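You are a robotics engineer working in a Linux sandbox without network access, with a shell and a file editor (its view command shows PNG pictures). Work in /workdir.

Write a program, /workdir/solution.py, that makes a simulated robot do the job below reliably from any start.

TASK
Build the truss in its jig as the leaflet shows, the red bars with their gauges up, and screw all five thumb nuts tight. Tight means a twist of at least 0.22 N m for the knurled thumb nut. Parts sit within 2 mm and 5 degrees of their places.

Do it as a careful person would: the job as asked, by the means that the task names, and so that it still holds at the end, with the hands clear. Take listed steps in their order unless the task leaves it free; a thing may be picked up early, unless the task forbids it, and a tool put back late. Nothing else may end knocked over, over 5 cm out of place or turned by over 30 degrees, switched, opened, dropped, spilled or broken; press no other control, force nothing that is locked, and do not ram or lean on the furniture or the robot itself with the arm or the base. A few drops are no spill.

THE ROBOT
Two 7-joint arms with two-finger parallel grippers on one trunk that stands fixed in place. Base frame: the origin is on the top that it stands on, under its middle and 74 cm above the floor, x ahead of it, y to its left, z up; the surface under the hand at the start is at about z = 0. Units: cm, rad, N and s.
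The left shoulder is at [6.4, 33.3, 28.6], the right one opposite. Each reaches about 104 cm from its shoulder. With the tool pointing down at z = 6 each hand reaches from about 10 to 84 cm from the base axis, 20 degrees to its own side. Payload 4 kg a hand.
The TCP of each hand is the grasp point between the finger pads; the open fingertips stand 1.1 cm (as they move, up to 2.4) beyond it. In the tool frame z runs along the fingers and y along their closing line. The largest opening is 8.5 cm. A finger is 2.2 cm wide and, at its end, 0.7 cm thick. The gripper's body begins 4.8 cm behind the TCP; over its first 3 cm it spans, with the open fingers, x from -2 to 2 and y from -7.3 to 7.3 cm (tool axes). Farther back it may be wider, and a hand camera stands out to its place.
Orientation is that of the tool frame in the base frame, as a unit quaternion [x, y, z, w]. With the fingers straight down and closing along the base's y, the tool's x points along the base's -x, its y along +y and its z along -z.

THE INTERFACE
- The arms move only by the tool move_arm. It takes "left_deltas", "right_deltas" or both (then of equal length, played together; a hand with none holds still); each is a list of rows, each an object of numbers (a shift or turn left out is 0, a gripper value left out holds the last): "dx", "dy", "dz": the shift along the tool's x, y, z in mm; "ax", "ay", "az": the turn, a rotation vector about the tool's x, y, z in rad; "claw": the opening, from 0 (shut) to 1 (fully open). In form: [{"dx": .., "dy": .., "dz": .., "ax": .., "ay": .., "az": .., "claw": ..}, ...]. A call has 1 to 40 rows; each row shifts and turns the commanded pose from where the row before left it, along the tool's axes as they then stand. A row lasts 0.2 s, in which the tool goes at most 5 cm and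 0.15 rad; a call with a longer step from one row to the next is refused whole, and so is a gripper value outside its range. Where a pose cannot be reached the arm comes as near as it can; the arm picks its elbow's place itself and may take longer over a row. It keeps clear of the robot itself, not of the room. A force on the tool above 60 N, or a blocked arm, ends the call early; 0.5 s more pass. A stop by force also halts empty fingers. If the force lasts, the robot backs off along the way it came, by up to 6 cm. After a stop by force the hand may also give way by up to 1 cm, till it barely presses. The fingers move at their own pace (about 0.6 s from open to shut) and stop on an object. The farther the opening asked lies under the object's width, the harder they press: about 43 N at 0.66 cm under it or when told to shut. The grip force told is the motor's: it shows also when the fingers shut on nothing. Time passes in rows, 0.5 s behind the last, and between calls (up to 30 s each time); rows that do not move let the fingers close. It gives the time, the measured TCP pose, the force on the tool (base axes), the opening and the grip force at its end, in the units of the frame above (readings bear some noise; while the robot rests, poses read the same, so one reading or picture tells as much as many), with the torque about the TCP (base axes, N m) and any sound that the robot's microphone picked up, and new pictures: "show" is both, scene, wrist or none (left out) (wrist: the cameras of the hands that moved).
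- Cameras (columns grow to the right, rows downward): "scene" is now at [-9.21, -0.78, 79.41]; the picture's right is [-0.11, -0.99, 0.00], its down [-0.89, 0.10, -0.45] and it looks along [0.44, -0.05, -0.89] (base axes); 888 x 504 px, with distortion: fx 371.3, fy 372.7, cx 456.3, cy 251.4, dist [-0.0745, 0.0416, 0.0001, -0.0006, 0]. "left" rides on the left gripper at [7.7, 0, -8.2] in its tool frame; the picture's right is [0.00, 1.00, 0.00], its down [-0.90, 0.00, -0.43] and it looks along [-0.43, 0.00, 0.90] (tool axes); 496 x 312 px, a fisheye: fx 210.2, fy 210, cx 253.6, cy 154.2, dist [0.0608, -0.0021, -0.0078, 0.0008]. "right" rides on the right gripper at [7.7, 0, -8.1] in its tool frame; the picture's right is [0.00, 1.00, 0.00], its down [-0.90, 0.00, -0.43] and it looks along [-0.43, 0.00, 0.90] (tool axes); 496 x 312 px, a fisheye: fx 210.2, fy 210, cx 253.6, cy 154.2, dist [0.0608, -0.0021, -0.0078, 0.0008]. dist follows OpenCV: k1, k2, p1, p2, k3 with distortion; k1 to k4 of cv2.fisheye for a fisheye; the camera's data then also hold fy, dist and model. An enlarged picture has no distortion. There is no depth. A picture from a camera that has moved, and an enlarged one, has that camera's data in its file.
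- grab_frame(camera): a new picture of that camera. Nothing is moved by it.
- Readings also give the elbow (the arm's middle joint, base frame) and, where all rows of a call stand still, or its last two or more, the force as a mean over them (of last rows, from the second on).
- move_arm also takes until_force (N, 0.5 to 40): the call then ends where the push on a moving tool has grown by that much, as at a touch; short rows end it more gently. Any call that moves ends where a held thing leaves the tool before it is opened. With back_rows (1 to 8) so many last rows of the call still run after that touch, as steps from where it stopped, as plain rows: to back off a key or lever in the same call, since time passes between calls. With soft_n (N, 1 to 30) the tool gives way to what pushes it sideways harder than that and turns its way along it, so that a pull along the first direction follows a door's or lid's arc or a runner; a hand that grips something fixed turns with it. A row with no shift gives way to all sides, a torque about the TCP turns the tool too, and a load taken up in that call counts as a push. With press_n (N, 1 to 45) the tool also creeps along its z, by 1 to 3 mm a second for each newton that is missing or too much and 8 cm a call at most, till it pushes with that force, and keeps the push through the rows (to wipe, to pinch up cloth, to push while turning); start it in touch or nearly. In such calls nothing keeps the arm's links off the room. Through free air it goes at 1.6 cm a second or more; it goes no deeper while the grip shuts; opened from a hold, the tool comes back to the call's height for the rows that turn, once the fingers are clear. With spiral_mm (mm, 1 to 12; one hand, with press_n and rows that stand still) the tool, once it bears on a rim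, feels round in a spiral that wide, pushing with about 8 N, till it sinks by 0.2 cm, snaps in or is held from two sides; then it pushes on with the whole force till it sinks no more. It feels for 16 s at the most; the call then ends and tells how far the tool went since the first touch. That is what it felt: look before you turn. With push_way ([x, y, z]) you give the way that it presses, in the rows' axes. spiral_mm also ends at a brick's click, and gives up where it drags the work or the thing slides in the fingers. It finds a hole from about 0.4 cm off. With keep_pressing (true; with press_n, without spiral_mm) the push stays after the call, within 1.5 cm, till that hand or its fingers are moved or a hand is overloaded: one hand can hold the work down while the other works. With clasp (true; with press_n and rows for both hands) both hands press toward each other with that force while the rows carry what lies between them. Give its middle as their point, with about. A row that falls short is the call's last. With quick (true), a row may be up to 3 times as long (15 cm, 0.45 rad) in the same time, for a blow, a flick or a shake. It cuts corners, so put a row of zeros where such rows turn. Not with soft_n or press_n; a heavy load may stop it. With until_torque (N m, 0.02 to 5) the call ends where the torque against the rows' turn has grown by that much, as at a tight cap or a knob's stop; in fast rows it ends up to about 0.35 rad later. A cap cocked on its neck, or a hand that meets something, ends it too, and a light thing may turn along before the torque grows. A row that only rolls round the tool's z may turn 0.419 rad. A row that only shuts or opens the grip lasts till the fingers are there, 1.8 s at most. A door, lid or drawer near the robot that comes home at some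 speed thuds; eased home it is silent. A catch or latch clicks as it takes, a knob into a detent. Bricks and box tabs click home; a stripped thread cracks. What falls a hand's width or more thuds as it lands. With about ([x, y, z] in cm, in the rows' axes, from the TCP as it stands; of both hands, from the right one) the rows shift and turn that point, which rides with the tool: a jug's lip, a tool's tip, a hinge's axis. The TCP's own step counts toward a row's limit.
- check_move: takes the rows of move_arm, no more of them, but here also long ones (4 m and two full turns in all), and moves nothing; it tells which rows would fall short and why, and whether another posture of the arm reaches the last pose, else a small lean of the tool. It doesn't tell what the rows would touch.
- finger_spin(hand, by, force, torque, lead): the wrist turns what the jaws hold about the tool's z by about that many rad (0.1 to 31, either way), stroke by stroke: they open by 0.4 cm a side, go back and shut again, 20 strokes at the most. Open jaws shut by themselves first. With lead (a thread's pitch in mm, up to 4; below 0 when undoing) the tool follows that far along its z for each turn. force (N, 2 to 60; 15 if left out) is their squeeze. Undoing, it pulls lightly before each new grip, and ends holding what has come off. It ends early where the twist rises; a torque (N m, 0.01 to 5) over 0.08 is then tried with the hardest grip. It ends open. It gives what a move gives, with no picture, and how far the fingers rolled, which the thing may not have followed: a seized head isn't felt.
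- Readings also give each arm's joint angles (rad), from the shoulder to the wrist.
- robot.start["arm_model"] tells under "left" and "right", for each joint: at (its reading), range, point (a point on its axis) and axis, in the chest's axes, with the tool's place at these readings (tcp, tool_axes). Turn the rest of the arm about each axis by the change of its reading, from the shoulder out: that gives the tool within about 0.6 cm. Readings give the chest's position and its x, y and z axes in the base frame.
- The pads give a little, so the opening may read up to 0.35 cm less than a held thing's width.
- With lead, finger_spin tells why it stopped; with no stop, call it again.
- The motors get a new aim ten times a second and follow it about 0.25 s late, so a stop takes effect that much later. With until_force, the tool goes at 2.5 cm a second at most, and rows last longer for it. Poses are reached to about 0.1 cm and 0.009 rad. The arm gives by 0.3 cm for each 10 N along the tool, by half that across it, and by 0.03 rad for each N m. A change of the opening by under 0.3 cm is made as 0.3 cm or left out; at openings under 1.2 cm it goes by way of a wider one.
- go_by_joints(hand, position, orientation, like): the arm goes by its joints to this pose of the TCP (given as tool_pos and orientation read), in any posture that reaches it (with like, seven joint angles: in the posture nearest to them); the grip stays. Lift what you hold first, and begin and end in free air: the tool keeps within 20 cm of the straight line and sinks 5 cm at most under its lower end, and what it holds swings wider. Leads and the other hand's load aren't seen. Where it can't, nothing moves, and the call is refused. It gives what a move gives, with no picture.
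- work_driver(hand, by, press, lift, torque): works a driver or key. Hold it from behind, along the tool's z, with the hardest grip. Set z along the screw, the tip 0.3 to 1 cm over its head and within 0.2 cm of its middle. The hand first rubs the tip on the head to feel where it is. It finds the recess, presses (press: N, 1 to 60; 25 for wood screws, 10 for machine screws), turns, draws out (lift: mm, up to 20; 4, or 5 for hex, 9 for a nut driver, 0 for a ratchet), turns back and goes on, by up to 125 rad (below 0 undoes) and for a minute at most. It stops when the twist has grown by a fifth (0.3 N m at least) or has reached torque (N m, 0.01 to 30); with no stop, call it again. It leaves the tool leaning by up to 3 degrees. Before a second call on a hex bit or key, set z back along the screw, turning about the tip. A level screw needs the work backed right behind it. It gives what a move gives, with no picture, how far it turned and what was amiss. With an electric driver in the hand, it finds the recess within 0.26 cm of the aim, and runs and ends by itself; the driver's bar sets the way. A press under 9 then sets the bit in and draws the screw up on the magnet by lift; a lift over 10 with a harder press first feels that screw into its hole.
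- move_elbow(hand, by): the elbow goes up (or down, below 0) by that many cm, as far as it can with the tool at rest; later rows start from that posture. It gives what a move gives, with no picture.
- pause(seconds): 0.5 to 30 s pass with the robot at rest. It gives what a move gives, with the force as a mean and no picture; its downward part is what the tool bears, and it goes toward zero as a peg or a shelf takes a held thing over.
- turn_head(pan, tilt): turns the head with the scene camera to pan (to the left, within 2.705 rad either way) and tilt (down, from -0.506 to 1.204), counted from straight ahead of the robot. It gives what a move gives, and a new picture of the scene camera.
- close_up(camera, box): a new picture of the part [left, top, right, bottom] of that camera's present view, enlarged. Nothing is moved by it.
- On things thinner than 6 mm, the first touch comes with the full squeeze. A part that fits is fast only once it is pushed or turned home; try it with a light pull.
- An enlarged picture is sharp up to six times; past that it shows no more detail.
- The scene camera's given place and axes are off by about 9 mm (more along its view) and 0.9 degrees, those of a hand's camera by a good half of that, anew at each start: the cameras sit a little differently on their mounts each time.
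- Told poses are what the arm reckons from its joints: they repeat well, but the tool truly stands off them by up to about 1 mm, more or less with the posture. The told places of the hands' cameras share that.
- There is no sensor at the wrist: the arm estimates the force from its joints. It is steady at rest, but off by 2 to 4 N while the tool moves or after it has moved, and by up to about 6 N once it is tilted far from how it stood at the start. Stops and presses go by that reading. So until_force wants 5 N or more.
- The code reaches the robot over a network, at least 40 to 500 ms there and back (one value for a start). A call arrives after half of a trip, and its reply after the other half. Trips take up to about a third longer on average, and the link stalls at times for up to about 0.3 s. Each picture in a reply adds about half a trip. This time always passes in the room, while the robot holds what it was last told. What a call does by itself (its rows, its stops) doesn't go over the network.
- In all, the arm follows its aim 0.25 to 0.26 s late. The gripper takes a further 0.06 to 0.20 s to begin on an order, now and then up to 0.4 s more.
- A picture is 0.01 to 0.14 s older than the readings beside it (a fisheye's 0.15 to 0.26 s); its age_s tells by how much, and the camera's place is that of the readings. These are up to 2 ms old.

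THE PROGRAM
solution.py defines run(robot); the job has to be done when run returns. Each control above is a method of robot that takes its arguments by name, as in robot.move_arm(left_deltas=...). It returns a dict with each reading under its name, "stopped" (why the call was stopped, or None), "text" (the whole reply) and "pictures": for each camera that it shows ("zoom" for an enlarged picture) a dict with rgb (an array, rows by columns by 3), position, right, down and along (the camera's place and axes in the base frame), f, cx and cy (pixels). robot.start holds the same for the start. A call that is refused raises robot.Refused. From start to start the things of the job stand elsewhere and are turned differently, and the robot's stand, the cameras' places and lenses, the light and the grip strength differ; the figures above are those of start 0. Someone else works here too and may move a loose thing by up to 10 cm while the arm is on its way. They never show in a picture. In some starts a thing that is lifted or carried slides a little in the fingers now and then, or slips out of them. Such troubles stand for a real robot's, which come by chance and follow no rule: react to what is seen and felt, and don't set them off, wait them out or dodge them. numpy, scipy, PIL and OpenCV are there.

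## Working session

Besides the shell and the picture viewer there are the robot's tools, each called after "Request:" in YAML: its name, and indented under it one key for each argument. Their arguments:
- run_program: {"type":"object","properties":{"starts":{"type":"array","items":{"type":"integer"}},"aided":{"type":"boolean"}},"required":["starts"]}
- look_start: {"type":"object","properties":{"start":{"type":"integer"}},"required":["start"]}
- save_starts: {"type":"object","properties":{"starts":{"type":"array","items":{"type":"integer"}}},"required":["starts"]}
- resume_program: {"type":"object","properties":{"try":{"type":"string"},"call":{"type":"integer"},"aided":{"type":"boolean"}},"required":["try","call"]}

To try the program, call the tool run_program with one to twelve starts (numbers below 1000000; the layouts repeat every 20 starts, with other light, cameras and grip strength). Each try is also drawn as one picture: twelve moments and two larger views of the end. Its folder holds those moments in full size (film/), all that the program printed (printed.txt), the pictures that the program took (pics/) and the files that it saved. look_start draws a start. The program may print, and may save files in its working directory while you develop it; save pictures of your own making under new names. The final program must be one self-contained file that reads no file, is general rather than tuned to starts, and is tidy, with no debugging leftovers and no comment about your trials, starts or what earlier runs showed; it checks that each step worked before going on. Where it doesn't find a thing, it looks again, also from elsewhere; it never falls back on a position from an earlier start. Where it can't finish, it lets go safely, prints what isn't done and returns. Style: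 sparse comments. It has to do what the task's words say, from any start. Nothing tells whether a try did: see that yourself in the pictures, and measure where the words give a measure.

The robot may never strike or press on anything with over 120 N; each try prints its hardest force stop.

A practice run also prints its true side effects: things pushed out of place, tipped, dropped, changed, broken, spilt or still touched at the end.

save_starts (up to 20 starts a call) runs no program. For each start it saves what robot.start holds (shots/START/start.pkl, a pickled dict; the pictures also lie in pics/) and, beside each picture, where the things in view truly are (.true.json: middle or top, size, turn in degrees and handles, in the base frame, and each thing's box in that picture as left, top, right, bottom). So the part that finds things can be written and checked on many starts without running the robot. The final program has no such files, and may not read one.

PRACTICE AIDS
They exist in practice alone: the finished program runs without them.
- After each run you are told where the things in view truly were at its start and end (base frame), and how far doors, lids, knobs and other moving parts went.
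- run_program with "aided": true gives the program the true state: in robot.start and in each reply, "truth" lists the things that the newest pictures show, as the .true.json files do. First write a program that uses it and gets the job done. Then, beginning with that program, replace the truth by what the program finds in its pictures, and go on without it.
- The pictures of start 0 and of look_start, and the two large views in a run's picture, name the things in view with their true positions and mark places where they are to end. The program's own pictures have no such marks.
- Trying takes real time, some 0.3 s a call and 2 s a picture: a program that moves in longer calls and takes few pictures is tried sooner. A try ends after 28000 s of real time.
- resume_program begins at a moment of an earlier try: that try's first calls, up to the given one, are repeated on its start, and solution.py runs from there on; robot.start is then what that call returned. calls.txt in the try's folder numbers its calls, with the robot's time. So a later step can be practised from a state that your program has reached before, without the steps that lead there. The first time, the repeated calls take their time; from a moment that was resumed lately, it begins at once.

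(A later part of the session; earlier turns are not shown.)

Request:
run_program:
  starts: [202,206,207,208,209,211,212,213,215,216,218,219]

```text
start 202: the program ran to its end; ended at 2979 s after 687 calls; force stops 0; side effects: none; picture: runs/017_start202/film.png
truly, at the start (base frame, cm): truss jig middle [31.0, 8.5, 1.3], turned -90.0 degrees; gusset plate middle [37.9, 44.7, 2.2], turned -85.0 degrees; gusset plate middle [38.7, 36.3, 2.2], turned -85.0 degrees; gusset plate middle [29.4, 43.9, 2.2], turned -85.0 degrees; gusset plate middle [30.2, 35.5, 2.2], turned -85.0 degrees; gusset plate middle [20.6, 44.6, 2.2], turned 139.0 degrees; chord bar middle [37.6, -15.9, 2.1], turned 0.0 degrees; chord bar middle [37.6, -26.1, 2.1], turned 0.0 degrees; chord bar middle [37.5, -32.9, 2.1], turned 0.0 degrees; plain bar middle [37.6, -22.7, 2.1], turned 0.0 degrees; plain bar middle [37.5, -36.3, 2.1], turned 0.0 degrees; gauged bar middle [37.6, -19.3, 2.1], turned 0.0 degrees; gauged bar middle [37.5, -29.5, 2.1], turned 0.0 degrees; load hanger middle [21.9, 34.7, 1.9], turned -85.0 degrees; knurled thumb nut middle [26.3, -14.3, 1.6], turned -177.0 degrees; knurled thumb nut middle [26.6, -26.0, 1.6], turned -90.0 degrees
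truly, at the end (base frame, cm): truss jig middle [31.0, 8.4, 1.3], turned -90.0 degrees; gusset plate middle [37.9, 14.9, 2.8], turned -153.0 degrees; gusset plate middle [26.6, 8.4, 2.8], turned -152.0 degrees; gusset plate middle [26.6, -4.5, 2.8], turned 147.0 degrees; gusset plate middle [26.6, 21.4, 2.8], turned -152.0 degrees; gusset plate middle [37.8, 1.9, 2.8], turned -33.0 degrees; chord bar middle [26.6, 14.9, 2.9], turned 90.0 degrees; chord bar middle [26.6, 1.9, 2.9], turned 91.0 degrees; chord bar middle [37.8, 8.4, 2.9], turned 91.0 degrees; plain bar middle [32.2, 11.7, 2.9], turned 31.0 degrees; plain bar middle [32.2, -1.3, 2.9], turned 31.0 degrees; gauged bar middle [32.2, 18.2, 2.9], turned 151.0 degrees; gauged bar middle [32.2, 5.2, 2.9], turned -30.0 degrees; load hanger middle [23.3, 8.5, 2.9], turned -90.0 degrees; knurled thumb nut middle [26.6, 21.4, 4.0], turned -133.0 degrees; knurled thumb nut middle [26.6, -4.6, 4.0], turned -108.0 degrees
Trying again: a nut does not come tight.
Trying again: a nut does not come tight.
The truss is built and its five nuts are tight.

start 206: the program ran to its end; ended at 1540 s after 543 calls; force stops 0; side effects: none; picture: runs/017_start206/film.png
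truly, at the start (base frame, cm): truss jig middle [27.5, 9.7, 1.3], turned 162.0 degrees; gusset plate middle [37.2, 41.6, 2.2], turned 65.0 degrees; gusset plate middle [38.5, 34.3, 2.2], turned -90.0 degrees; gusset plate middle [29.2, 46.3, 2.2], turned -124.0 degrees; gusset plate middle [28.9, 31.4, 2.2], turned -80.0 degrees; gusset plate middle [21.5, 42.7, 2.2], turned -90.0 degrees; chord bar middle [37.5, -14.3, 2.1], turned 0.0 degrees; chord bar middle [37.5, -24.5, 2.1], turned 0.0 degrees; chord bar middle [37.5, -31.3, 2.1], turned 0.0 degrees; plain bar middle [37.5, -21.1, 2.1], turned 0.0 degrees; plain bar middle [37.5, -34.7, 2.1], turned 0.0 degrees; gauged bar middle [37.5, -17.7, 2.1], turned 0.0 degrees; gauged bar middle [37.5, -27.9, 2.1], turned 0.0 degrees; load hanger middle [21.7, 34.3, 1.9], turned -90.0 degrees; knurled thumb nut middle [24.5, -12.7, 1.6], turned 115.0 degrees; knurled thumb nut middle [26.5, -24.5, 1.6], turned -90.0 degrees
truly, at the end (base frame, cm): truss jig middle [27.5, 9.7, 1.3], turned 162.0 degrees; gusset plate middle [16.4, 17.8, 2.8], turned -140.0 degrees; gusset plate middle [28.8, 13.9, 2.8], turned -140.0 degrees; gusset plate middle [31.6, 1.2, 2.8], turned 160.0 degrees; gusset plate middle [41.2, 10.0, 2.8], turned -80.0 degrees; gusset plate middle [19.2, 5.1, 2.8], turned -80.0 degrees; chord bar middle [35.0, 11.9, 2.9], turned -17.0 degrees; chord bar middle [22.6, 15.9, 2.9], turned -17.0 degrees; chord bar middle [25.5, 3.2, 2.9], turned -17.0 degrees; plain bar middle [30.3, 7.5, 2.9], turned 103.0 degrees; plain bar middle [17.8, 11.5, 2.9], turned 103.0 degrees; gauged bar middle [24.1, 9.5, 2.9], turned 43.0 degrees; gauged bar middle [36.4, 5.6, 2.9], turned 43.0 degrees; load hanger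 middle [29.9, 17.0, 2.9], turned 162.0 degrees; knurled thumb nut middle [41.2, 10.0, 4.0], turned 101.0 degrees; knurled thumb nut middle [16.4, 17.8, 4.0], turned -40.0 degrees
Trying again: a gusset plate is not where it was seen.
The truss is built and its five nuts are tight.

start 207: the program ran to its end; ended at 1550 s after 548 calls; force stops 0; side effects: none; picture: runs/017_start207/film.png
truly, at the start (base frame, cm): truss jig middle [31.0, 8.5, 1.3], turned -90.0 degrees; gusset plate middle [37.8, 46.1, 2.2], turned -69.0 degrees; gusset plate middle [37.4, 30.9, 2.2], turned -26.0 degrees; gusset plate middle [29.9, 43.3, 2.2], turned -89.0 degrees; gusset plate middle [30.1, 34.9, 2.2], turned -89.0 degrees; gusset plate middle [18.1, 46.9, 2.2], turned -75.0 degrees; chord bar middle [38.1, -15.4, 2.1], turned -3.0 degrees; chord bar middle [37.6, -25.6, 2.1], turned -3.0 degrees; chord bar middle [37.3, -32.4, 2.1], turned -3.0 degrees; plain bar middle [37.8, -22.2, 2.1], turned -3.0 degrees; plain bar middle [37.2, -35.8, 2.1], turned -3.0 degrees; gauged bar middle [38.0, -18.8, 2.1], turned -3.0 degrees; gauged bar middle [37.5, -29.0, 2.1], turned -3.0 degrees; load hanger middle [21.7, 34.7, 1.9], turned -89.0 degrees; knurled thumb nut middle [25.3, -14.8, 1.6], turned 178.0 degrees; knurled thumb nut middle [23.4, -28.5, 1.6], turned -179.0 degrees
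truly, at the end (base frame, cm): truss jig middle [31.0, 8.5, 1.3], turned -90.0 degrees; gusset plate middle [37.9, 15.0, 2.8], turned -153.0 degrees; gusset plate middle [26.6, 21.5, 2.8], turned -152.0 degrees; gusset plate middle [26.6, -4.5, 2.8], turned 148.0 degrees; gusset plate middle [26.6, 8.5, 2.8], turned 88.0 degrees; gusset plate middle [37.9, 2.0, 2.8], turned 87.0 degrees; chord bar middle [26.6, 15.0, 2.9], turned 91.0 degrees; chord bar middle [26.6, 2.0, 2.9], turned 90.0 degrees; chord bar middle [37.9, 8.5, 2.9], turned 90.0 degrees; plain bar middle [32.3, 11.7, 2.9], turned 31.0 degrees; plain bar middle [32.2, -1.2, 2.9], turned 31.0 degrees; gauged bar middle [32.2, 18.2, 2.9], turned 151.0 degrees; gauged bar middle [32.2, 5.2, 2.9], turned -29.0 degrees; load hanger middle [23.4, 8.6, 2.9], turned -92.0 degrees; knurled thumb nut middle [26.6, 21.5, 4.0], turned -144.0 degrees; knurled thumb nut middle [26.6, -4.5, 4.0], turned -157.0 degrees
The truss is built and its five nuts are tight.

start 208: the program crashed; ended at 371 s after 240 calls; force stops 0; side effects: none; picture: runs/017_start208/film.png
truly, at the start (base frame, cm): truss jig middle [31.0, 8.5, 1.3], turned -90.0 degrees; gusset plate middle [38.5, 42.7, 2.2], turned -90.0 degrees; gusset plate middle [38.1, 32.2, 2.2], turned -29.0 degrees; gusset plate middle [30.0, 42.7, 2.2], turned -90.0 degrees; gusset plate middle [29.0, 35.4, 2.2], turned -41.0 degrees; gusset plate middle [21.5, 42.7, 2.2], turned -90.0 degrees; chord bar middle [37.6, -14.3, 2.1], turned 0.0 degrees; chord bar middle [37.5, -24.5, 2.1], turned 0.0 degrees; chord bar middle [37.5, -31.3, 2.1], turned 0.0 degrees; plain bar middle [37.5, -21.1, 2.1], turned 0.0 degrees; plain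 bar middle [37.5, -34.7, 2.1], turned 0.0 degrees; gauged bar middle [37.6, -17.7, 2.1], turned 0.0 degrees; gauged bar middle [37.5, -27.9, 2.1], turned 0.0 degrees; load hanger middle [21.7, 34.3, 1.9], turned -90.0 degrees; knurled thumb nut middle [26.6, -16.0, 1.6], turned -90.0 degrees; knurled thumb nut middle [27.0, -26.9, 1.6], turned 46.0 degrees
truly, at the end (base frame, cm): truss jig middle [31.0, 8.5, 1.3], turned -90.0 degrees; gusset plate middle [37.8, 15.0, 2.8], turned -150.0 degrees; gusset plate middle [26.6, 21.4, 2.8], turned -151.0 degrees; gusset plate middle [26.6, -4.5, 2.8], turned 150.0 degrees; gusset plate middle [26.6, 8.5, 2.8], turned 150.0 degrees; gusset plate middle [37.9, 1.9, 2.8], turned 91.0 degrees; chord bar middle [26.6, 14.9, 2.9], turned 90.0 degrees; chord bar middle [26.6, 1.9, 2.9], turned 90.0 degrees; chord bar middle [37.8, 8.4, 2.9], turned 90.0 degrees; plain bar middle [32.2, 11.7, 2.9], turned 30.0 degrees; plain bar middle [33.8, -10.1, 0.3], turned 5.0 degrees; gauged bar middle [37.6, -17.7, 2.1], turned 0.0 degrees; gauged bar middle [37.5, -27.9, 2.1], turned 0.0 degrees; load hanger middle [21.7, 34.3, 1.9], turned -90.0 degrees; knurled thumb nut middle [26.6, -16.0, 1.6], turned -90.0 degrees; knurled thumb nut middle [27.0, -26.9, 1.6], turned 46.0 degrees
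Trying again: the right arm stopped: stopped in row 13 (right hand): the held thing left the tool; the commanded pose is now the measured one.
Not done: 1 x white bar not in its place, 2 x red bar not in its place, 1 x load hanger not in its place, 5 x thumb nut not in its place.
Traceback (most recent call last):
  File "solution.py", line 1384, in take
    self.held = self.close_on(arm, part.kind, part.pose, grasp)
                ~~~~~~~~~~~~~^^^^^^^^^^^^^^^^^^^^^^^^^^^^^^^^^^
  File "solution.py", line 1353, in close_on
    raise Trouble(f"the fingers met something beside a {kind.name}")
<run_path>.Trouble: the fingers met something beside a white bar

During handling of the above exception, another exception occurred:

Traceback (most recent call last):
  File "solution.py", line 1714, in run
    job.build()
    ~~~~~~~~~^^
  File "solution.py", line 1694, in build
    self.advance(seat)
    ~~~~~~~~~~~~^^^^^^
  File "solution.py", line 1652, in advance
    self.fill(seat)
    ~~~~~~~~~^^^^^^
  File "solution.py", line 1632, in fill
    self.take(arm, part, grasp)
    ~~~~~~~~~^^^^^^^^^^^^^^^^^^
  File "solution.py", line 1386, in take
    self.duds += [part] * (part.support < 0.87)
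                 ~~~~~~~^~~~~~~~~~~~~~~~~~~~~~~
TypeError: can't multiply sequence by non-int of type 'numpy.bool'

start 209: the program ran to its end; ended at 1776 s after 577 calls; force stops 0; side effects: none; picture: runs/017_start209/film.png
truly, at the start (base frame, cm): truss jig middle [30.9, 5.7, 1.3], turned 172.0 degrees; gusset plate middle [43.4, 39.9, 2.2], turned -87.0 degrees; gusset plate middle [43.8, 31.6, 2.2], turned -87.0 degrees; gusset plate middle [33.8, 40.3, 2.2], turned 166.0 degrees; gusset plate middle [35.3, 31.2, 2.2], turned -87.0 degrees; gusset plate middle [23.1, 41.0, 2.2], turned 48.0 degrees; chord bar middle [42.5, -19.3, 2.1], turned 0.0 degrees; chord bar middle [42.5, -29.5, 2.1], turned 0.0 degrees; chord bar middle [42.5, -36.3, 2.1], turned 0.0 degrees; plain bar middle [42.5, -26.1, 2.1], turned 0.0 degrees; plain bar middle [42.5, -39.7, 2.1], turned 0.0 degrees; gauged bar middle [42.5, -22.7, 2.1], turned 0.0 degrees; gauged bar middle [42.5, -32.9, 2.1], turned 0.0 degrees; load hanger middle [27.0, 30.8, 1.9], turned -87.0 degrees; knurled thumb nut middle [31.9, -19.4, 1.6], turned 50.0 degrees; knurled thumb nut middle [31.5, -29.5, 1.6], turned -90.0 degrees
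truly, at the end (base frame, cm): truss jig middle [30.9, 5.7, 1.3], turned 172.0 degrees; gusset plate middle [36.3, -2.0, 2.8], turned 169.0 degrees; gusset plate middle [31.5, 10.1, 2.8], turned -130.0 degrees; gusset plate middle [18.7, 11.9, 2.8], turned 49.0 degrees; gusset plate middle [44.4, 8.2, 2.8], turned -70.0 degrees; gusset plate middle [23.5, -0.1, 2.8], turned 49.0 degrees; chord bar middle [38.0, 9.1, 2.9], turned -8.0 degrees; chord bar middle [25.1, 11.0, 2.9], turned -8.0 degrees; chord bar middle [29.9, -1.1, 2.9], turned -8.0 degrees; plain bar middle [33.9, 4.0, 2.9], turned 112.0 degrees; plain bar middle [21.1, 5.9, 2.9], turned 112.0 degrees; gauged bar middle [40.4, 3.1, 2.9], turned 52.0 degrees; gauged bar middle [27.5, 5.0, 2.9], turned 52.0 degrees; load hanger middle [32.1, 13.3, 2.9], turned 172.0 degrees; knurled thumb nut middle [44.4, 8.2, 4.0], turned 62.0 degrees; knurled thumb nut middle [18.7, 11.9, 4.0], turned -8.0 degrees
The truss is built and its five nuts are tight.

start 211: the program ran to its end; ended at 1721 s after 605 calls; force stops 0; side effects: none; picture: runs/017_start211/film.png
truly, at the start (base frame, cm): truss jig middle [25.7, 10.1, 1.3], turned -92.0 degrees; gusset plate middle [38.5, 42.7, 2.2], turned -90.0 degrees; gusset plate middle [38.5, 34.3, 2.2], turned -90.0 degrees; gusset plate middle [28.2, 43.3, 2.2], turned 13.0 degrees; gusset plate middle [30.0, 34.3, 2.2], turned -90.0 degrees; gusset plate middle [20.1, 45.7, 2.2], turned 22.0 degrees; chord bar middle [37.4, -14.9, 2.1], turned -1.0 degrees; chord bar middle [37.1, -25.1, 2.1], turned -1.0 degrees; chord bar middle [37.0, -31.9, 2.1], turned -1.0 degrees; plain bar middle [37.2, -21.7, 2.1], turned -1.0 degrees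; plain bar middle [36.9, -35.3, 2.1], turned -1.0 degrees; gauged bar middle [37.3, -18.3, 2.1], turned -1.0 degrees; gauged bar middle [37.1, -28.5, 2.1], turned -1.0 degrees; load hanger middle [21.7, 34.3, 1.9], turned -90.0 degrees; knurled thumb nut middle [26.3, -16.4, 1.6], turned -91.0 degrees; knurled thumb nut middle [26.1, -24.9, 1.6], turned -91.0 degrees
truly, at the end (base frame, cm): truss jig middle [25.7, 10.1, 1.3], turned -92.0 degrees; gusset plate middle [32.7, 16.4, 2.8], turned -34.0 degrees; gusset plate middle [21.3, 10.2, 2.8], turned 146.0 degrees; gusset plate middle [21.0, -2.8, 2.8], turned -94.0 degrees; gusset plate middle [21.7, 23.2, 2.8], turned -94.0 degrees; gusset plate middle [32.4, 3.4, 2.8], turned -154.0 degrees; chord bar middle [21.5, 16.7, 2.9], turned 89.0 degrees; chord bar middle [21.1, 3.7, 2.9], turned 89.0 degrees; chord bar middle [32.5, 9.9, 2.9], turned 89.0 degrees; plain bar middle [27.0, 13.3, 2.9], turned 29.0 degrees; plain bar middle [26.7, 0.3, 2.9], turned 29.0 degrees; gauged bar middle [27.2, 19.8, 2.9], turned 149.0 degrees; gauged bar middle [26.8, 6.8, 2.9], turned 149.0 degrees; load hanger middle [18.1, 10.4, 2.9], turned -93.0 degrees; knurled thumb nut middle [21.7, 23.2, 4.0], turned -66.0 degrees; knurled thumb nut middle [21.0, -2.8, 4.0], turned -62.0 degrees
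Trying again: the right arm stopped: stopped in row 4 (right hand): the held thing left the tool; the commanded pose is now the measured one.
Trying again: the left arm stopped: stopped in row 5 (left hand): the held thing left the tool; the commanded pose is now the measured one.
The truss is built and its five nuts are tight.

start 212: the program ran to its end; ended at 1633 s after 547 calls; force stops 0; side effects: none; picture: runs/017_start212/film.png
truly, at the start (base frame, cm): truss jig middle [40.8, 11.2, 1.3], turned -92.0 degrees; gusset plate middle [42.6, 43.4, 2.2], turned -89.0 degrees; gusset plate middle [42.8, 35.0, 2.2], turned -89.0 degrees; gusset plate middle [34.1, 43.3, 2.2], turned -89.0 degrees; gusset plate middle [35.1, 36.0, 2.2], turned 159.0 degrees; gusset plate middle [25.6, 43.2, 2.2], turned -89.0 degrees; chord bar middle [42.5, -14.3, 2.1], turned 0.0 degrees; chord bar middle [42.5, -24.5, 2.1], turned 0.0 degrees; chord bar middle [42.5, -31.3, 2.1], turned 0.0 degrees; plain bar middle [42.5, -21.1, 2.1], turned 0.0 degrees; plain bar middle [42.5, -34.7, 2.1], turned 0.0 degrees; gauged bar middle [42.5, -17.7, 2.1], turned 0.0 degrees; gauged bar middle [42.5, -27.9, 2.1], turned 0.0 degrees; load hanger middle [25.9, 34.8, 1.9], turned -89.0 degrees; knurled thumb nut middle [31.5, -16.0, 1.6], turned -90.0 degrees; knurled thumb nut middle [32.8, -24.2, 1.6], turned -104.0 degrees
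truly, at the end (base frame, cm): truss jig middle [40.8, 11.2, 1.3], turned -92.0 degrees; gusset plate middle [47.9, 17.4, 2.8], turned -154.0 degrees; gusset plate middle [36.9, 24.3, 2.8], turned -154.0 degrees; gusset plate middle [36.0, -1.6, 2.8], turned -155.0 degrees; gusset plate middle [36.4, 11.3, 2.8], turned 146.0 degrees; gusset plate middle [47.4, 4.4, 2.8], turned 145.0 degrees; chord bar middle [36.6, 17.8, 2.9], turned 88.0 degrees; chord bar middle [36.2, 4.8, 2.9], turned 89.0 degrees; chord bar middle [47.6, 11.0, 2.9], turned 89.0 degrees; plain bar middle [42.2, 14.4, 2.9], turned 29.0 degrees; plain bar middle [41.7, 1.4, 2.9], turned 29.0 degrees; gauged bar middle [42.4, 20.9, 2.9], turned -31.0 degrees; gauged bar middle [41.9, 7.9, 2.9], turned -31.0 degrees; load hanger middle [33.2, 11.5, 2.9], turned -92.0 degrees; knurled thumb nut middle [36.9, 24.3, 4.0], turned -64.0 degrees; knurled thumb nut middle [36.0, -1.6, 4.0], turned -57.0 degrees
Trying again: the left arm stopped: stopped in row 4 (left hand): the held thing left the tool; the commanded pose is now the measured one.
Trying again: the left arm stopped: stopped in row 12 (left hand): the held thing left the tool; the commanded pose is now the measured one.
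The truss is built and its five nuts are tight.

start 213: the program ran to its end; ended at 1628 s after 558 calls; force stops 0; side effects: none; picture: runs/017_start213/film.png
truly, at the start (base frame, cm): truss jig middle [28.3, 0.8, 1.3], turned -161.0 degrees; gusset plate middle [42.5, 40.5, 2.2], turned 87.0 degrees; gusset plate middle [43.4, 33.1, 2.2], turned 12.0 degrees; gusset plate middle [34.6, 37.4, 2.2], turned -86.0 degrees; gusset plate middle [35.2, 29.0, 2.2], turned -86.0 degrees; gusset plate middle [25.2, 39.9, 2.2], turned -108.0 degrees; chord bar middle [42.9, -20.7, 2.1], turned -2.0 degrees; chord bar middle [42.5, -30.9, 2.1], turned -2.0 degrees; chord bar middle [42.3, -37.7, 2.1], turned -2.0 degrees; plain bar middle [42.6, -27.5, 2.1], turned -2.0 degrees; plain bar middle [42.2, -41.1, 2.1], turned -2.0 degrees; gauged bar middle [42.7, -24.1, 2.1], turned -2.0 degrees; gauged bar middle [42.4, -34.3, 2.1], turned -2.0 degrees; load hanger middle [26.9, 28.5, 1.9], turned -86.0 degrees; knurled thumb nut middle [27.4, -20.1, 1.6], turned 170.0 degrees; knurled thumb nut middle [31.5, -30.5, 1.6], turned -92.0 degrees
truly, at the end (base frame, cm): truss jig middle [28.3, 0.8, 1.3], turned -161.0 degrees; gusset plate middle [24.4, -7.8, 2.8], turned 16.0 degrees; gusset plate middle [26.9, 5.0, 2.8], turned -43.0 degrees; gusset plate middle [14.6, 0.7, 2.8], turned -164.0 degrees; gusset plate middle [39.2, 9.2, 2.8], turned -103.0 degrees; gusset plate middle [36.7, -3.6, 2.8], turned 76.0 degrees; chord bar middle [33.0, 7.1, 2.9], turned 20.0 degrees; chord bar middle [20.8, 2.9, 2.9], turned 19.0 degrees; chord bar middle [30.5, -5.7, 2.9], turned 20.0 degrees; plain bar middle [31.8, 0.7, 2.9], turned 139.0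 degrees; plain bar middle [19.5, -3.5, 2.9], turned 139.0 degrees; gauged bar middle [37.9, 2.8, 2.9], turned 80.0 degrees; gauged bar middle [25.6, -1.4, 2.9], turned 79.0 degrees; load hanger middle [25.9, 8.0, 2.9], turned -162.0 degrees; knurled thumb nut middle [39.2, 9.2, 4.0], turned 175.0 degrees; knurled thumb nut middle [14.6, 0.7, 4.0], turned -26.0 degrees
The truss is built and its five nuts are tight.

start 215: the program ran to its end; ended at 2949 s after 1099 calls; force stops 0; side effects: none; picture: runs/017_start215/film.png
truly, at the start (base frame, cm): truss jig middle [23.7, 8.4, 1.3], turned 91.0 degrees; gusset plate middle [38.0, 41.9, 2.2], turned -125.0 degrees; gusset plate middle [37.7, 32.1, 2.2], turned -166.0 degrees; gusset plate middle [26.8, 44.5, 2.2], turned 8.0 degrees; gusset plate middle [30.0, 34.3, 2.2], turned -90.0 degrees; gusset plate middle [19.7, 48.2, 1.9], turned -175.0 degrees; chord bar middle [37.5, -14.3, 2.1], turned 0.0 degrees; chord bar middle [37.5, -24.5, 2.1], turned 0.0 degrees; chord bar middle [37.5, -31.3, 2.1], turned 0.0 degrees; plain bar middle [37.5, -21.1, 2.1], turned 0.0 degrees; plain bar middle [37.5, -34.7, 2.1], turned 0.0 degrees; gauged bar middle [37.5, -17.7, 2.1], turned 0.0 degrees; gauged bar middle [37.5, -27.9, 2.1], turned 0.0 degrees; load hanger middle [21.7, 34.3, 1.9], turned -90.0 degrees; knurled thumb nut middle [27.9, -14.7, 1.6], turned -87.0 degrees; knurled thumb nut middle [26.5, -24.5, 1.6], turned -90.0 degrees
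truly, at the end (base frame, cm): truss jig middle [23.7, 8.4, 1.3], turned 91.0 degrees; gusset plate middle [27.8, 21.5, 2.8], turned 89.0 degrees; gusset plate middle [28.4, -4.5, 2.8], turned 149.0 degrees; gusset plate middle [17.0, 1.7, 2.8], turned 29.0 degrees; gusset plate middle [28.1, 8.5, 2.8], turned -151.0 degrees; gusset plate middle [16.7, 14.8, 2.8], turned 152.0 degrees; chord bar middle [28.3, 2.0, 2.9], turned 92.0 degrees; chord bar middle [28.0, 15.0, 2.9], turned 92.0 degrees; chord bar middle [16.9, 8.3, 2.9], turned 92.0 degrees; plain bar middle [22.6, 5.2, 2.9], turned 32.0 degrees; plain bar middle [22.2, 18.2, 2.9], turned 32.0 degrees; gauged bar middle [22.7, -1.3, 2.9], turned 152.0 degrees; gauged bar middle [22.4, 11.7, 2.9], turned 152.0 degrees; load hanger middle [31.4, 8.5, 2.9], turned 91.0 degrees; knurled thumb nut middle [28.4, -4.5, 4.0], turned -83.0 degrees; knurled thumb nut middle [28.1, 8.5, 4.0], turned -54.0 degrees
Trying again: the left arm stopped: stopped in row 4 (left hand): the held thing left the tool; the commanded pose is now the measured one.
Trying again: the left arm stopped: stopped in row 12 (left hand): the held thing left the tool; the commanded pose is now the measured one.
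Trying again: a nut does not come tight.
Trying again: the thumb nut has left the fingers.
Trying again: the right arm stopped: stopped in row 7 (right hand): the held thing left the tool; the commanded pose is now the measured one.
Trying again: a thumb nut is not where it was seen.
Trying again: a thumb nut is not where it was seen.
Trying again: a thumb nut is not where it was seen.
Trying again: a thumb nut is not where it was seen.
Trying again: a thumb nut is not where it was seen.
Trying again: a thumb nut is not where it was seen.
Trying again: a thumb nut lies out of reach.
Trying again: no thumb nut is to be found.
Trying again: a thumb nut is not where it was seen.
Trying again: a thumb nut is not where it was seen.
Trying again: a thumb nut is not where it was seen.
Trying again: a thumb nut is not where it was seen.
Trying again: a thumb nut is not where it was seen.
Trying again: a thumb nut is not where it was seen.
Trying again: no thumb nut is to be found.
Trying again: a thumb nut is not where it was seen.
Trying again: a thumb nut is not where it was seen.
Giving up: a thumb nut could not be fitted.
Not done: 1 x thumb nut not in its place.

start 216: the program ran to its end; ended at 1602 s after 554 calls; force stops 0; side effects: none; picture: runs/017_start216/film.png
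truly, at the start (base frame, cm): truss jig middle [25.9, 13.1, 1.3], turned 93.0 degrees; gusset plate middle [38.5, 48.2, 2.2], turned -87.0 degrees; gusset plate middle [39.0, 39.8, 2.2], turned -87.0 degrees; gusset plate middle [30.0, 47.7, 2.2], turned -87.0 degrees; gusset plate middle [28.7, 39.7, 2.2], turned -176.0 degrees; gusset plate middle [19.7, 47.9, 2.2], turned 131.0 degrees; chord bar middle [37.5, -9.3, 2.1], turned 0.0 degrees; chord bar middle [37.5, -19.5, 2.1], turned 0.0 degrees; chord bar middle [37.5, -26.3, 2.1], turned 0.0 degrees; plain bar middle [37.5, -16.1, 2.1], turned 0.0 degrees; plain bar middle [37.5, -29.7, 2.1], turned 0.0 degrees; gauged bar middle [37.5, -12.7, 2.1], turned 0.0 degrees; gauged bar middle [37.5, -22.9, 2.1], turned 0.0 degrees; load hanger middle [22.1, 38.8, 1.9], turned -87.0 degrees; knurled thumb nut middle [24.2, -12.1, 1.6], turned 30.0 degrees; knurled thumb nut middle [23.6, -19.5, 1.6], turned -27.0 degrees
truly, at the end (base frame, cm): truss jig middle [25.9, 13.1, 1.3], turned 93.0 degrees; gusset plate middle [19.4, 6.2, 2.8], turned 91.0 degrees; gusset plate middle [30.3, 13.3, 2.8], turned 151.0 degrees; gusset plate middle [29.5, 26.3, 2.8], turned -29.0 degrees; gusset plate middle [31.1, 0.4, 2.8], turned 31.0 degrees; gusset plate middle [18.7, 19.2, 2.8], turned 31.0 degrees; chord bar middle [30.7, 6.9, 2.9], turned -86.0 degrees; chord bar middle [29.9, 19.8, 2.9], turned 94.0 degrees; chord bar middle [19.1, 12.7, 2.9], turned 94.0 degrees; plain bar middle [24.9, 9.8, 2.9], turned 34.0 degrees; plain bar middle [24.1, 22.7, 2.9], turned 34.0 degrees; gauged bar middle [25.3, 3.3, 2.9], turned -26.0 degrees; gauged bar middle [24.5, 16.3, 2.9], turned 154.0 degrees; load hanger middle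 [33.5, 13.5, 2.9], turned 92.0 degrees; knurled thumb nut middle [31.1, 0.4, 4.0], turned 33.0 degrees; knurled thumb nut middle [29.5, 26.3, 4.0], turned 90.0 degrees
The truss is built and its five nuts are tight.

start 218: the program ran to its end; ended at 1569 s after 554 calls; force stops 0; side effects: none; picture: runs/017_start218/film.png
truly, at the start (base frame, cm): truss jig middle [36.0, 13.5, 1.3], turned -90.0 degrees; gusset plate middle [43.5, 47.7, 2.2], turned -90.0 degrees; gusset plate middle [43.5, 39.3, 2.2], turned -90.0 degrees; gusset plate middle [34.5, 50.8, 2.2], turned -140.0 degrees; gusset plate middle [35.0, 39.3, 2.2], turned -90.0 degrees; gusset plate middle [26.5, 47.7, 2.2], turned -90.0 degrees; chord bar middle [42.5, -9.3, 2.1], turned 0.0 degrees; chord bar middle [42.5, -19.5, 2.1], turned 0.0 degrees; chord bar middle [42.5, -26.3, 2.1], turned 0.0 degrees; plain bar middle [42.5, -16.1, 2.1], turned 0.0 degrees; plain bar middle [42.5, -29.7, 2.1], turned 0.0 degrees; gauged bar middle [42.5, -12.7, 2.1], turned 0.0 degrees; gauged bar middle [42.5, -22.9, 2.1], turned 0.0 degrees; load hanger middle [26.7, 39.3, 1.9], turned -90.0 degrees; knurled thumb nut middle [32.8, -8.1, 1.6], turned -110.0 degrees; knurled thumb nut middle [27.1, -18.1, 1.6], turned -13.0 degrees
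truly, at the end (base frame, cm): truss jig middle [36.0, 13.5, 1.3], turned -90.0 degrees; gusset plate middle [42.9, 20.0, 2.8], turned -152.0 degrees; gusset plate middle [31.6, 13.5, 2.8], turned -152.0 degrees; gusset plate middle [42.9, 7.0, 2.8], turned 147.0 degrees; gusset plate middle [31.6, 26.5, 2.8], turned -92.0 degrees; gusset plate middle [31.6, 0.5, 2.8], turned -152.0 degrees; chord bar middle [31.6, 20.0, 2.9], turned 91.0 degrees; chord bar middle [31.6, 7.0, 2.9], turned 91.0 degrees; chord bar middle [42.8, 13.5, 2.9], turned 91.0 degrees; plain bar middle [37.2, 16.7, 2.9], turned 31.0 degrees; plain bar middle [37.3, 3.7, 2.9], turned 31.0 degrees; gauged bar middle [37.2, 23.2, 2.9], turned -29.0 degrees; gauged bar middle [37.2, 10.2, 2.9], turned -29.0 degrees; load hanger middle [28.4, 13.5, 2.9], turned -89.0 degrees; knurled thumb nut middle [31.6, 26.5, 4.0], turned -61.0 degrees; knurled thumb nut middle [31.6, 13.5, 4.0], turned 29.0 degrees
Trying again: the left arm stopped: stopped in row 8 (left hand): the held thing left the tool; the commanded pose is now the measured one.
Trying again: the fingers met something beside a nut.
The truss is built and its five nuts are tight.

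start 219: the program ran to its end; ended at 1599 s after 541 calls; force stops 0; side effects: none; picture: runs/017_start219/film.png
truly, at the start (base frame, cm): truss jig middle [31.0, 8.5, 1.3], turned -90.0 degrees; gusset plate middle [38.5, 42.7, 2.2], turned -90.0 degrees; gusset plate middle [38.5, 34.3, 2.2], turned -90.0 degrees; gusset plate middle [31.8, 39.2, 2.2], turned -175.0 degrees; gusset plate middle [30.2, 32.2, 2.2], turned -117.0 degrees; gusset plate middle [18.6, 48.0, 1.9], turned 177.0 degrees; chord bar middle [37.5, -14.3, 2.1], turned 0.0 degrees; chord bar middle [37.5, -24.5, 2.1], turned 0.0 degrees; chord bar middle [37.5, -31.3, 2.1], turned 0.0 degrees; plain bar middle [37.5, -21.1, 2.1], turned 0.0 degrees; plain bar middle [37.5, -34.7, 2.1], turned 0.0 degrees; gauged bar middle [37.5, -17.7, 2.1], turned 0.0 degrees; gauged bar middle [37.5, -27.9, 2.1], turned 0.0 degrees; load hanger middle [21.7, 34.3, 1.9], turned -90.0 degrees; knurled thumb nut middle [26.5, -16.0, 1.6], turned -90.0 degrees; knurled thumb nut middle [27.6, -22.2, 1.6], turned 95.0 degrees
truly, at the end (base frame, cm): truss jig middle [31.0, 8.5, 1.3], turned -90.0 degrees; gusset plate middle [37.9, 15.0, 2.8], turned -152.0 degrees; gusset plate middle [26.6, 8.5, 2.8], turned -92.0 degrees; gusset plate middle [26.6, -4.5, 2.8], turned 88.0 degrees; gusset plate middle [26.6, 21.5, 2.8], turned -152.0 degrees; gusset plate middle [37.9, 2.0, 2.8], turned 87.0 degrees; chord bar middle [26.6, 15.0, 2.9], turned 91.0 degrees; chord bar middle [26.6, 2.0, 2.9], turned 91.0 degrees; chord bar middle [37.8, 8.5, 2.9], turned 91.0 degrees; plain bar middle [32.2, 11.8, 2.9], turned 31.0 degrees; plain bar middle [32.2, -1.3, 2.9], turned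 31.0 degrees; gauged bar middle [32.2, 18.2, 2.9], turned 151.0 degrees; gauged bar middle [32.2, 5.2, 2.9], turned -30.0 degrees; load hanger middle [23.4, 8.5, 2.9], turned -90.0 degrees; knurled thumb nut middle [26.6, 21.5, 4.0], turned -48.0 degrees; knurled thumb nut middle [26.6, -4.5, 4.0], turned 101.0 degrees
The truss is built and its five nuts are tight.
```

```bash
cd /workdir && grep -n "TROUBLE" runs/017_start202/log.txt; awk '$2=="seat"{s=$3} s>=13 && /seat|spin|nut height|started|sight|hold|TROUBLE/' runs/017_start202/log.txt | cut -c1-170 | tail -n +10 | head -70
```

```text
348:487/1694 TROUBLE a nut does not come tight
376:544/2063 TROUBLE a nut does not come tight
302/507 seat 13 thumb nut
311/520    hold 0.89 0.73 [ 0.129 -0.067 -0.021] [-0.    -0.001  0.   ] gap 2.85 free 0.89 -0.006
313/526    nut height 0.68
314/534    started [0.13  0.006 0.606] [-0.8, 1.0, 2.6]
316/537 seat 13 thumb nut
319/539    sight 0.94 1.0 0.03 0.62 [-0.02  -0.028  0.617] 0.003 free 0.94 0.61 of 13
323/611    spin right None 15.708 6 [ 0.078  0.122 -0.163] roll 1.5 -1.64 [1.339, 0.887, 0.262, 1.297, -0.25, 0.995, -1.464]
328/615    sight 0.89 1.0 0.02 0.43 [ 0.019 -0.005  0.428] 0.003 free 0.94 0.46 of 13
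332/687    spin right None 15.708 6 [ 0.002  0.096 -0.253] roll 1.5 -1.64 [1.309, 0.89, 0.195, 1.292, -0.182, 0.986, -1.513]
337/691    sight 0.87 1.0 0.02 0.17 [ 0.015 -0.009  0.167] 0.004 free 0.89 0.18 of 13
341/732    spin right it turns too hard, or the strokes slip, at about 0.37 N m 5.271 4 [ 0.086  0.134 -0.068] roll 1.5 -0.89 [1.213, 0.887, 0.012, 1.292, -0.009, 0.969, 
346/737    sight 0.94 1.0 0.0 0.05 [ 0.001 -0.001  0.044] 0.003 free 0.92 0.03 of 13
350/799    spin right it turns too hard, or the strokes slip, at about 0.38 N m 8.535 5 [0.065 0.078 0.032] roll 1.5 -1.45 [1.269, 0.885, 0.134, 1.299, -0.143, 0.972, -1.
355/803    sight 0.92 1.0 0.01 0.05 [ 0.008 -0.003  0.045] 0.004 free 0.9 0.04 of 13
359/854    spin right the twist at the wrist rose to the torque asked for 5.288 6 [ 0.048  0.076 -0.009] roll 1.5 -0.6 [1.171, 0.888, -0.068, 1.293, 0.061, 0.965, -0.644]
364/858    sight 0.92 1.0 0.01 0.04 [0.008 0.006 0.039] 0.004 free 0.91 0.03 of 13
364/858 seat 14 thumb nut
374/882    hold 1.0 0.71 [ 0.096 -0.018 -0.08 ] [ 0.001 -0.     0.   ] gap 2.8 free 0.98 0.001
376/888    nut height 0.58
377/893    started [-0.02  -0.078  0.536] [1.7, -0.4, 1.2]
379/896 seat 14 thumb nut
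382/899    sight 0.98 1.0 0.03 0.56 [-0.021  0.018  0.562] 0.001 free 0.97 0.58 of 14
386/971    spin left None 15.708 6 [ 0.129  0.038 -0.072] roll 1.5 -1.64 [0.335, 0.593, -0.723, 2.22, 0.726, 0.586, 0.902]
391/975    sight 0.95 1.0 0.02 0.32 [-0.016  0.001  0.317] 0.001 free 0.95 0.34 of 14
395/1047    spin left None 15.708 6 [-0.041 -0.014 -0.228] roll 1.5 -1.65 [0.372, 0.593, -0.689, 2.225, 0.742, 0.572, 0.899]
400/1051    sight 1.0 1.0 0.01 0.06 [-0.01   0.001  0.062] 0.001 free 1.0 0.08 of 14
404/1130    spin left None 11.816 8 [ 0.018 -0.147  0.065] roll 1.5 -0.86 [0.545, 0.522, -0.442, 2.239, 0.513, 0.471, 0.344]
409/1135    sight 0.98 1.0 0.03 0.04 [-0.005  0.027  0.04 ] 0.002 free 0.98 0.05 of 14
413/1210    spin left the twist at the wrist rose to the torque asked for 13.003 6 [ 0.    -0.044  0.452] roll 1.5 -2.77 [0.194, 0.705, -0.976, 2.231, 0.972, 0.719, 1.787
418/1216    sight 1.0 1.0 0.01 0.01 [-0.006 -0.001 -0.01 ] 0.001 free 1.0 0.01 of 14
418/1216 seat 15 thumb nut
427/1230    hold 0.93 0.71 [ 0.04  -0.02  -0.039] [ 0. -0. -0.] gap 2.8 free 0.93 -0.001
429/1236    nut height 0.39
430/1244    started [-0.039 -0.009  0.34 ] [-0.3, -0.2, 3.7]
432/1246 seat 15 thumb nut
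435/1248    sight 0.98 1.0 0.03 0.54 [ 0.006 -0.032  0.537] 0.003 free 0.98 0.54 of 15
439/1320    spin left None 15.708 6 [ 0.068  0.033 -0.192] roll 1.5 -1.62 [0.632, 0.731, -0.663, 1.885, 0.661, 0.756, 1.025]
444/1324    sight 0.9 1.0 0.0 0.32 [0.005 0.    0.322] 0.003 free 0.95 0.38 of 15
448/1396    spin left None 15.708 6 [ 0.025 -0.003 -0.211] roll 1.5 -1.63 [0.634, 0.735, -0.654, 1.883, 0.649, 0.747, 1.044]
453/1400    sight 0.93 1.0 0.01 0.06 [0.011 0.004 0.058] 0.004 free 0.93 0.1 of 15
457/1461    spin left it turns too hard, or the strokes slip, at about 0.38 N m 8.604 5 [ 0.012 -0.031  0.026] roll 1.5 -1.49 [0.656, 0.724, -0.623, 1.887, 0.63, 0.735, 0
462/1465    sight 0.92 1.0 0.01 0.02 [ 0.01  -0.001  0.019] 0.004 free 0.93 0.02 of 15
466/1525    spin left it turns too hard, or the strokes slip, at about 0.38 N m 8.727 6 [ 0.028 -0.023  0.159] roll 1.5 -3.12 [0.438, 0.906, -1.019, 1.871, 0.953, 0.955, 
471/1530    sight 0.76 1.0 0.02 0.04 [-0.015  0.015  0.043] 0.005 free 0.83 0.09 of 15
475/1601    spin left None 11.345 5 [ 0.044 -0.054  0.099] roll 1.5 2.57 [0.415, 0.941, -1.079, 1.874, 1.005, 0.995, 2.824]
481/1614    sight 0.97 1.0 0.01 0.03 [ 0.005 -0.009  0.024] 0.005 free 0.97 0.03 of 15
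485/1691    spin left the twist at the wrist rose to the torque asked for 12.828 6 [-0.056 -0.035  0.232] roll 1.5 -2.33 [0.55, 0.782, -0.808, 1.899, 0.806, 0.805, 1.597]
487/1694 TROUBLE a nut does not come tight
490/1701 seat 15 thumb nut
493/1710    sight 0.87 1.0 0.02 0.06 [0.015 0.002 0.058] 0.006 free 0.87 0.06 of 15
497/1787    spin right it turns too hard, or the strokes slip, at about 0.39 N m 12.357 6 [-0.013  0.135  0.065] roll 1.5 -2.15 [1.257, 0.536, 0.417, 2.159, -0.414, 0.524
502/1791    sight 0.81 1.0 0.02 0.06 [0.025 0.    0.057] 0.006 free 0.78 0.02 of 15
506/1836    spin right it turns too hard, or the strokes slip, at about 0.36 N m 6.091 4 [0.023 0.084 0.166] roll 1.5 -2.15 [1.283, 0.538, 0.464, 2.168, -0.476, 0.529, -1
511/1840    sight 0.85 1.0 0.06 0.07 [ 0.059 -0.002  0.074] 0.005 free 0.88 0.1 of 15
515/1885    spin right it turns too hard, or the strokes slip, at about 0.36 N m 6.091 4 [0.019 0.089 0.072] roll 1.5 -2.15 [1.312, 0.545, 0.504, 2.169, -0.515, 0.538, -1
520/1889    sight 0.82 1.0 0.02 0.07 [0.018 0.003 0.07 ] 0.005 free 0.84 0.07 of 15
524/1934    spin right it turns too hard, or the strokes slip, at about 0.36 N m 6.091 4 [0.001 0.157 0.053] roll 1.5 -2.15 [1.319, 0.548, 0.52, 2.171, -0.538, 0.543, -1.
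529/1939    sight 0.85 1.0 0.02 0.08 [ 0.024 -0.005  0.081] 0.005 free 0.84 0.08 of 15
533/1984    spin right it turns too hard, or the strokes slip, at about 0.37 N m 6.091 4 [0.031 0.097 0.163] roll 1.5 -2.14 [1.333, 0.548, 0.534, 2.166, -0.532, 0.555, -1
538/1988    sight 0.82 1.0 0.02 0.07 [0.015 0.    0.068] 0.005 free 0.88 0.08 of 15
542/2061    spin right None 14.835 5 [0.038 0.059 0.156] roll 1.5 2.38 [1.587, 0.66, 0.916, 2.178, -0.843, 0.705, -3.04]
544/2063 TROUBLE a nut does not come tight
547/2068 seat 15 thumb nut
550/2078    sight 0.87 1.0 0.02 0.06 [ 0.019 -0.004  0.062] 0.005 free 0.87 0.08 of 15
554/2153    spin right None 14.835 5 [0.034 0.101 0.165] roll 1.5 2.38 [1.593, 0.668, 0.935, 2.176, -0.86, 0.721, -3.018]
560/2167    sight 0.82 1.0 0.0 0.05 [ 0.002 -0.002  0.046] 0.005 free 0.84 0.07 of 15
564/2241    spin right None 14.853 7 [0.189 0.195 0.12 ] roll 1.5 2.38 [1.587, 0.67, 0.929, 2.173, -0.859, 0.721, -3.025]
570/2255    sight 0.83 1.0 0.02 0.02 [ 0.02  -0.014  0.02 ] 0.004 free 0.85 0.07 of 15
574/2335    spin right it turns too hard, or the strokes slip, at about 0.38 N m 13.474 8 [0.085 0.095 0.224] roll 1.5 -2.97 [1.482, 0.607, 0.75, 2.159, -0.698, 0.644, -2
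579/2341    sight 0.8 1.0 0.03 0.08 [ 0.02  -0.026  0.079] 0.004 free 0.81 0.08 of 15
```

```bash
cd /workdir && for d in runs/01[2347]_start*; do echo "${d##*/} grip $(grep ' grip ' $d/log.txt | awk '{f[$3]=($5>f[$3])?$5:f[$3]} END{print f["left"],f["right"]}') :: $(grep ' spin ' $d/log.txt | sed -E 's/.*spin (.)[a-z]* (None|it turns.*about ([0-9.]+) N m|the twist.*asked for|.*) ([0-9.]+) ([0-9]+) \[.*roll.*/\1:\2:\4/; s/it turns.*about //; s/ N m//; s/the twist.*for/T/; s/None:15.708/-/; s/(:[0-9]+)\.[0-9]+$/\1/' | tr '\n' ' ')"; done | cut -c1-330
```

```text
012_start20 grip 37.2 41.8 :: 306/468    spin None clock: 467.8|left_tool_pos: [28.91, 56.59, 30.02]|left_orientation: [0.921, 0.391, 0.002, -0.002]|left_force: [-0.1, -0.4, 0.7]|left_mean force: [-0.14, -0.43, 0.53]|left_wrist_torque: [-0.07, -0.02,  318/499    spin None clock: 499.3|left_tool_pos: [28.91, 56.58, 30.02]|left_or
012_start21 grip 41.6 42.3 :: 281/495    spin None clock: 494.7|left_tool_pos: [19.09, 2.25, 6.64]|left_orientation: [-0.234, 0.972, 0.0, -0.002]|left_force: [0.5, 2.1, -0.7]|left_mean force: [0.92, 1.83, -0.76]|left_wrist_torque: [-0.41, 0.05, 0.08]| 311/596    spin Tce: [-0.55, -0.49, -0.3]|left_wrist_torque: [-0.08, -0.03, 0.
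012_start23 grip 35.8 36.3 :: 349/589    spin Tce: [1.5, -0.9, -2.55]|left_wrist_torque: [0.08, 0.3, -0.02]|lef 380/655    spin None clock: 655.1|left_tool_pos: [26.6, 3.46, 6.72]|left_orientation: [-0.331, 0.944, 0.001, 0.002]|left_force: [2.3, -0.8, -1.5]|left_mean force: [2.17, -0.79, -1.53]|left_wrist_torque: [0.25, 0.4, 0.0
012_start25 grip 42.7 44.2 :: 367/643    spin None clock: 642.9|left_tool_pos: [29.2, 56.74, 30.03]|left_orientation: [0.92, 0.391, -0.001, 0.0]|left_force: [-0.5, -0.1, 3.2]|left_mean force: [-0.45, -0.11, 3.06]|left_wrist_torque: [0.03, -0.32, 0.23] 379/675    spin Tce: [-0.47, -0.13, 3.07]|left_wrist_torque: [0.07, -0.33, 0.2
012_start34 grip 21.9 22.1 :: 373/675    spin None clock: 674.9|left_tool_pos: [29.0, 56.71, 30.02]|left_orientation: [0.921, 0.39, 0.0, -0.001]|left_force: [-0.9, -1.7, -1.1]|left_mean force: [-0.92, -1.68, -1.12]|left_wrist_torque: [0.27, -0.19, -0. 385/704    spin None clock: 703.7|left_tool_pos: [29.0, 56.7, 30.02]|left_orie
012_start37 grip 42.5  :: 
013_start0 grip   :: 
014_start34 grip 21.6 21.9 :: 
014_start37 grip 42.5 43.4 :: r:- r:- r:T:3 l:- l:- l:T:4 l:- l:- l:T:3 l:- l:- l:T:3 l:- l:- l:T:3 
014_start41 grip 22.1 22.5 :: l:- l:- l:T:4 l:- l:- l:T:6 r:- r:- r:T:3 r:- r:- r:T:3 l:- l:- l:T:3 
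014_start42 grip 36.6 37.2 :: r:- r:- r:T:4 l:- l:- l:T:3 l:- l:- l:T:6 l:- l:- l:T:4 r:- r:- r:T:3 
014_start44 grip 40.9 41.1 :: r:- r:- r:T:3 l:- l:- l:T:3 l:- l:- l:T:3 l:- l:- l:T:4 r:- r:- r:T:4 
014_start46 grip 38.9 39.3 :: r:- r:- r:T:4 l:- l:- l:T:3 r:- r:- r:T:3 l:- l:- l:T:4 l:- l:- l:T:3 
014_start47 grip 35.6 39.9 :: 
014_start48 grip 43.6 44.5 :: r:- r:- r:T:4 l:- l:- l:T:3 l:- l:- l:T:6 l:- l:- l:T:3 l:- l:- l:T:3 
014_start49 grip 21.9 22.2 :: l:- l:- l:T:3 l:- l:- l:T:4 r:- r:- r:T:4 l:- l:- l:T:3 r:- r:- r:T:3 
014_start50 grip 24.3 25.0 :: r:- r:- r:T:4 l:- l:- l:T:6 l:- l:- l:T:3 r:- r:- r:T:6 
017_start202 grip 20.5 21.2 :: r:- r:- r:0.37:5 r:0.38:8 r:T:5 l:- l:- l:None:11 l:T:13 l:- l:- l:0.38:8 l:0.38:8 l:None:11 l:T:12 r:0.39:12 r:0.36:6 r:0.36:6 r:0.36:6 r:0.37:6 r:None:14 r:None:14 r:None:14 r:0.38:13 r:0.38:12 r:T:8 l:- l:- l:T:3 l:- l:- l:T:3 
017_start206 grip 33.5 34.1 :: r:- r:- r:T:2 l:- l:- l:T:3 r:- r:- r:T:4 l:- l:- l:T:3 l:- l:- l:T:3 
017_start207 grip 42.9 43.1 :: r:- r:- r:T:3 l:- l:- l:T:3 l:- l:- l:T:3 r:- r:- r:T:4 l:- l:- l:T:3 
017_start208 grip 39.7 41.3 :: 
017_start209 grip 33.0 33.2 :: r:- r:- r:T:4 l:- l:- l:T:4 r:- r:- r:T:4 l:- l:- l:T:3 r:- r:- r:T:3 
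017_start211 grip 36.6 36.9 :: r:- r:- r:T:3 l:- l:- l:T:3 l:- l:- l:T:3 l:- l:- l:T:3 r:- r:- r:T:3 
017_start212 grip 43.9 44.2 :: l:- l:- l:T:4 l:- l:- l:T:6 r:- r:- r:T:3 l:- l:- l:T:3 r:- r:- r:T:3 
017_start213 grip 30.5 31.2 :: r:- r:- r:T:4 l:- l:- l:T:3 r:- r:- r:T:4 r:- r:- r:T:3 r:- r:- r:T:3 
017_start215 grip 21.4 22.2 :: r:- r:- r:0.38:10 r:0.38:8 r:0.38:5 r:T:8 r:None:14 r:None:14 r:T:9 l:- l:- l:T:4 l:- l:- l:T:3 l:- l:- l:T:3 
017_start216 grip 42.7 43.0 :: l:- l:- l:T:3 l:- l:- l:T:3 l:- l:- l:T:4 l:- l:- l:T:3 r:- r:- r:T:3 
017_start218 grip 39.6 40.0 :: l:- l:- l:T:3 l:- l:- l:T:3 l:- l:- l:T:4 l:- l:- l:T:3 r:- r:- r:T:3 
017_start219 grip 24.9 24.9 :: r:- r:- r:T:4 l:- l:- l:T:3 l:- l:- l:T:3 l:- l:- l:T:4 l:- l:- l:T:4 
```

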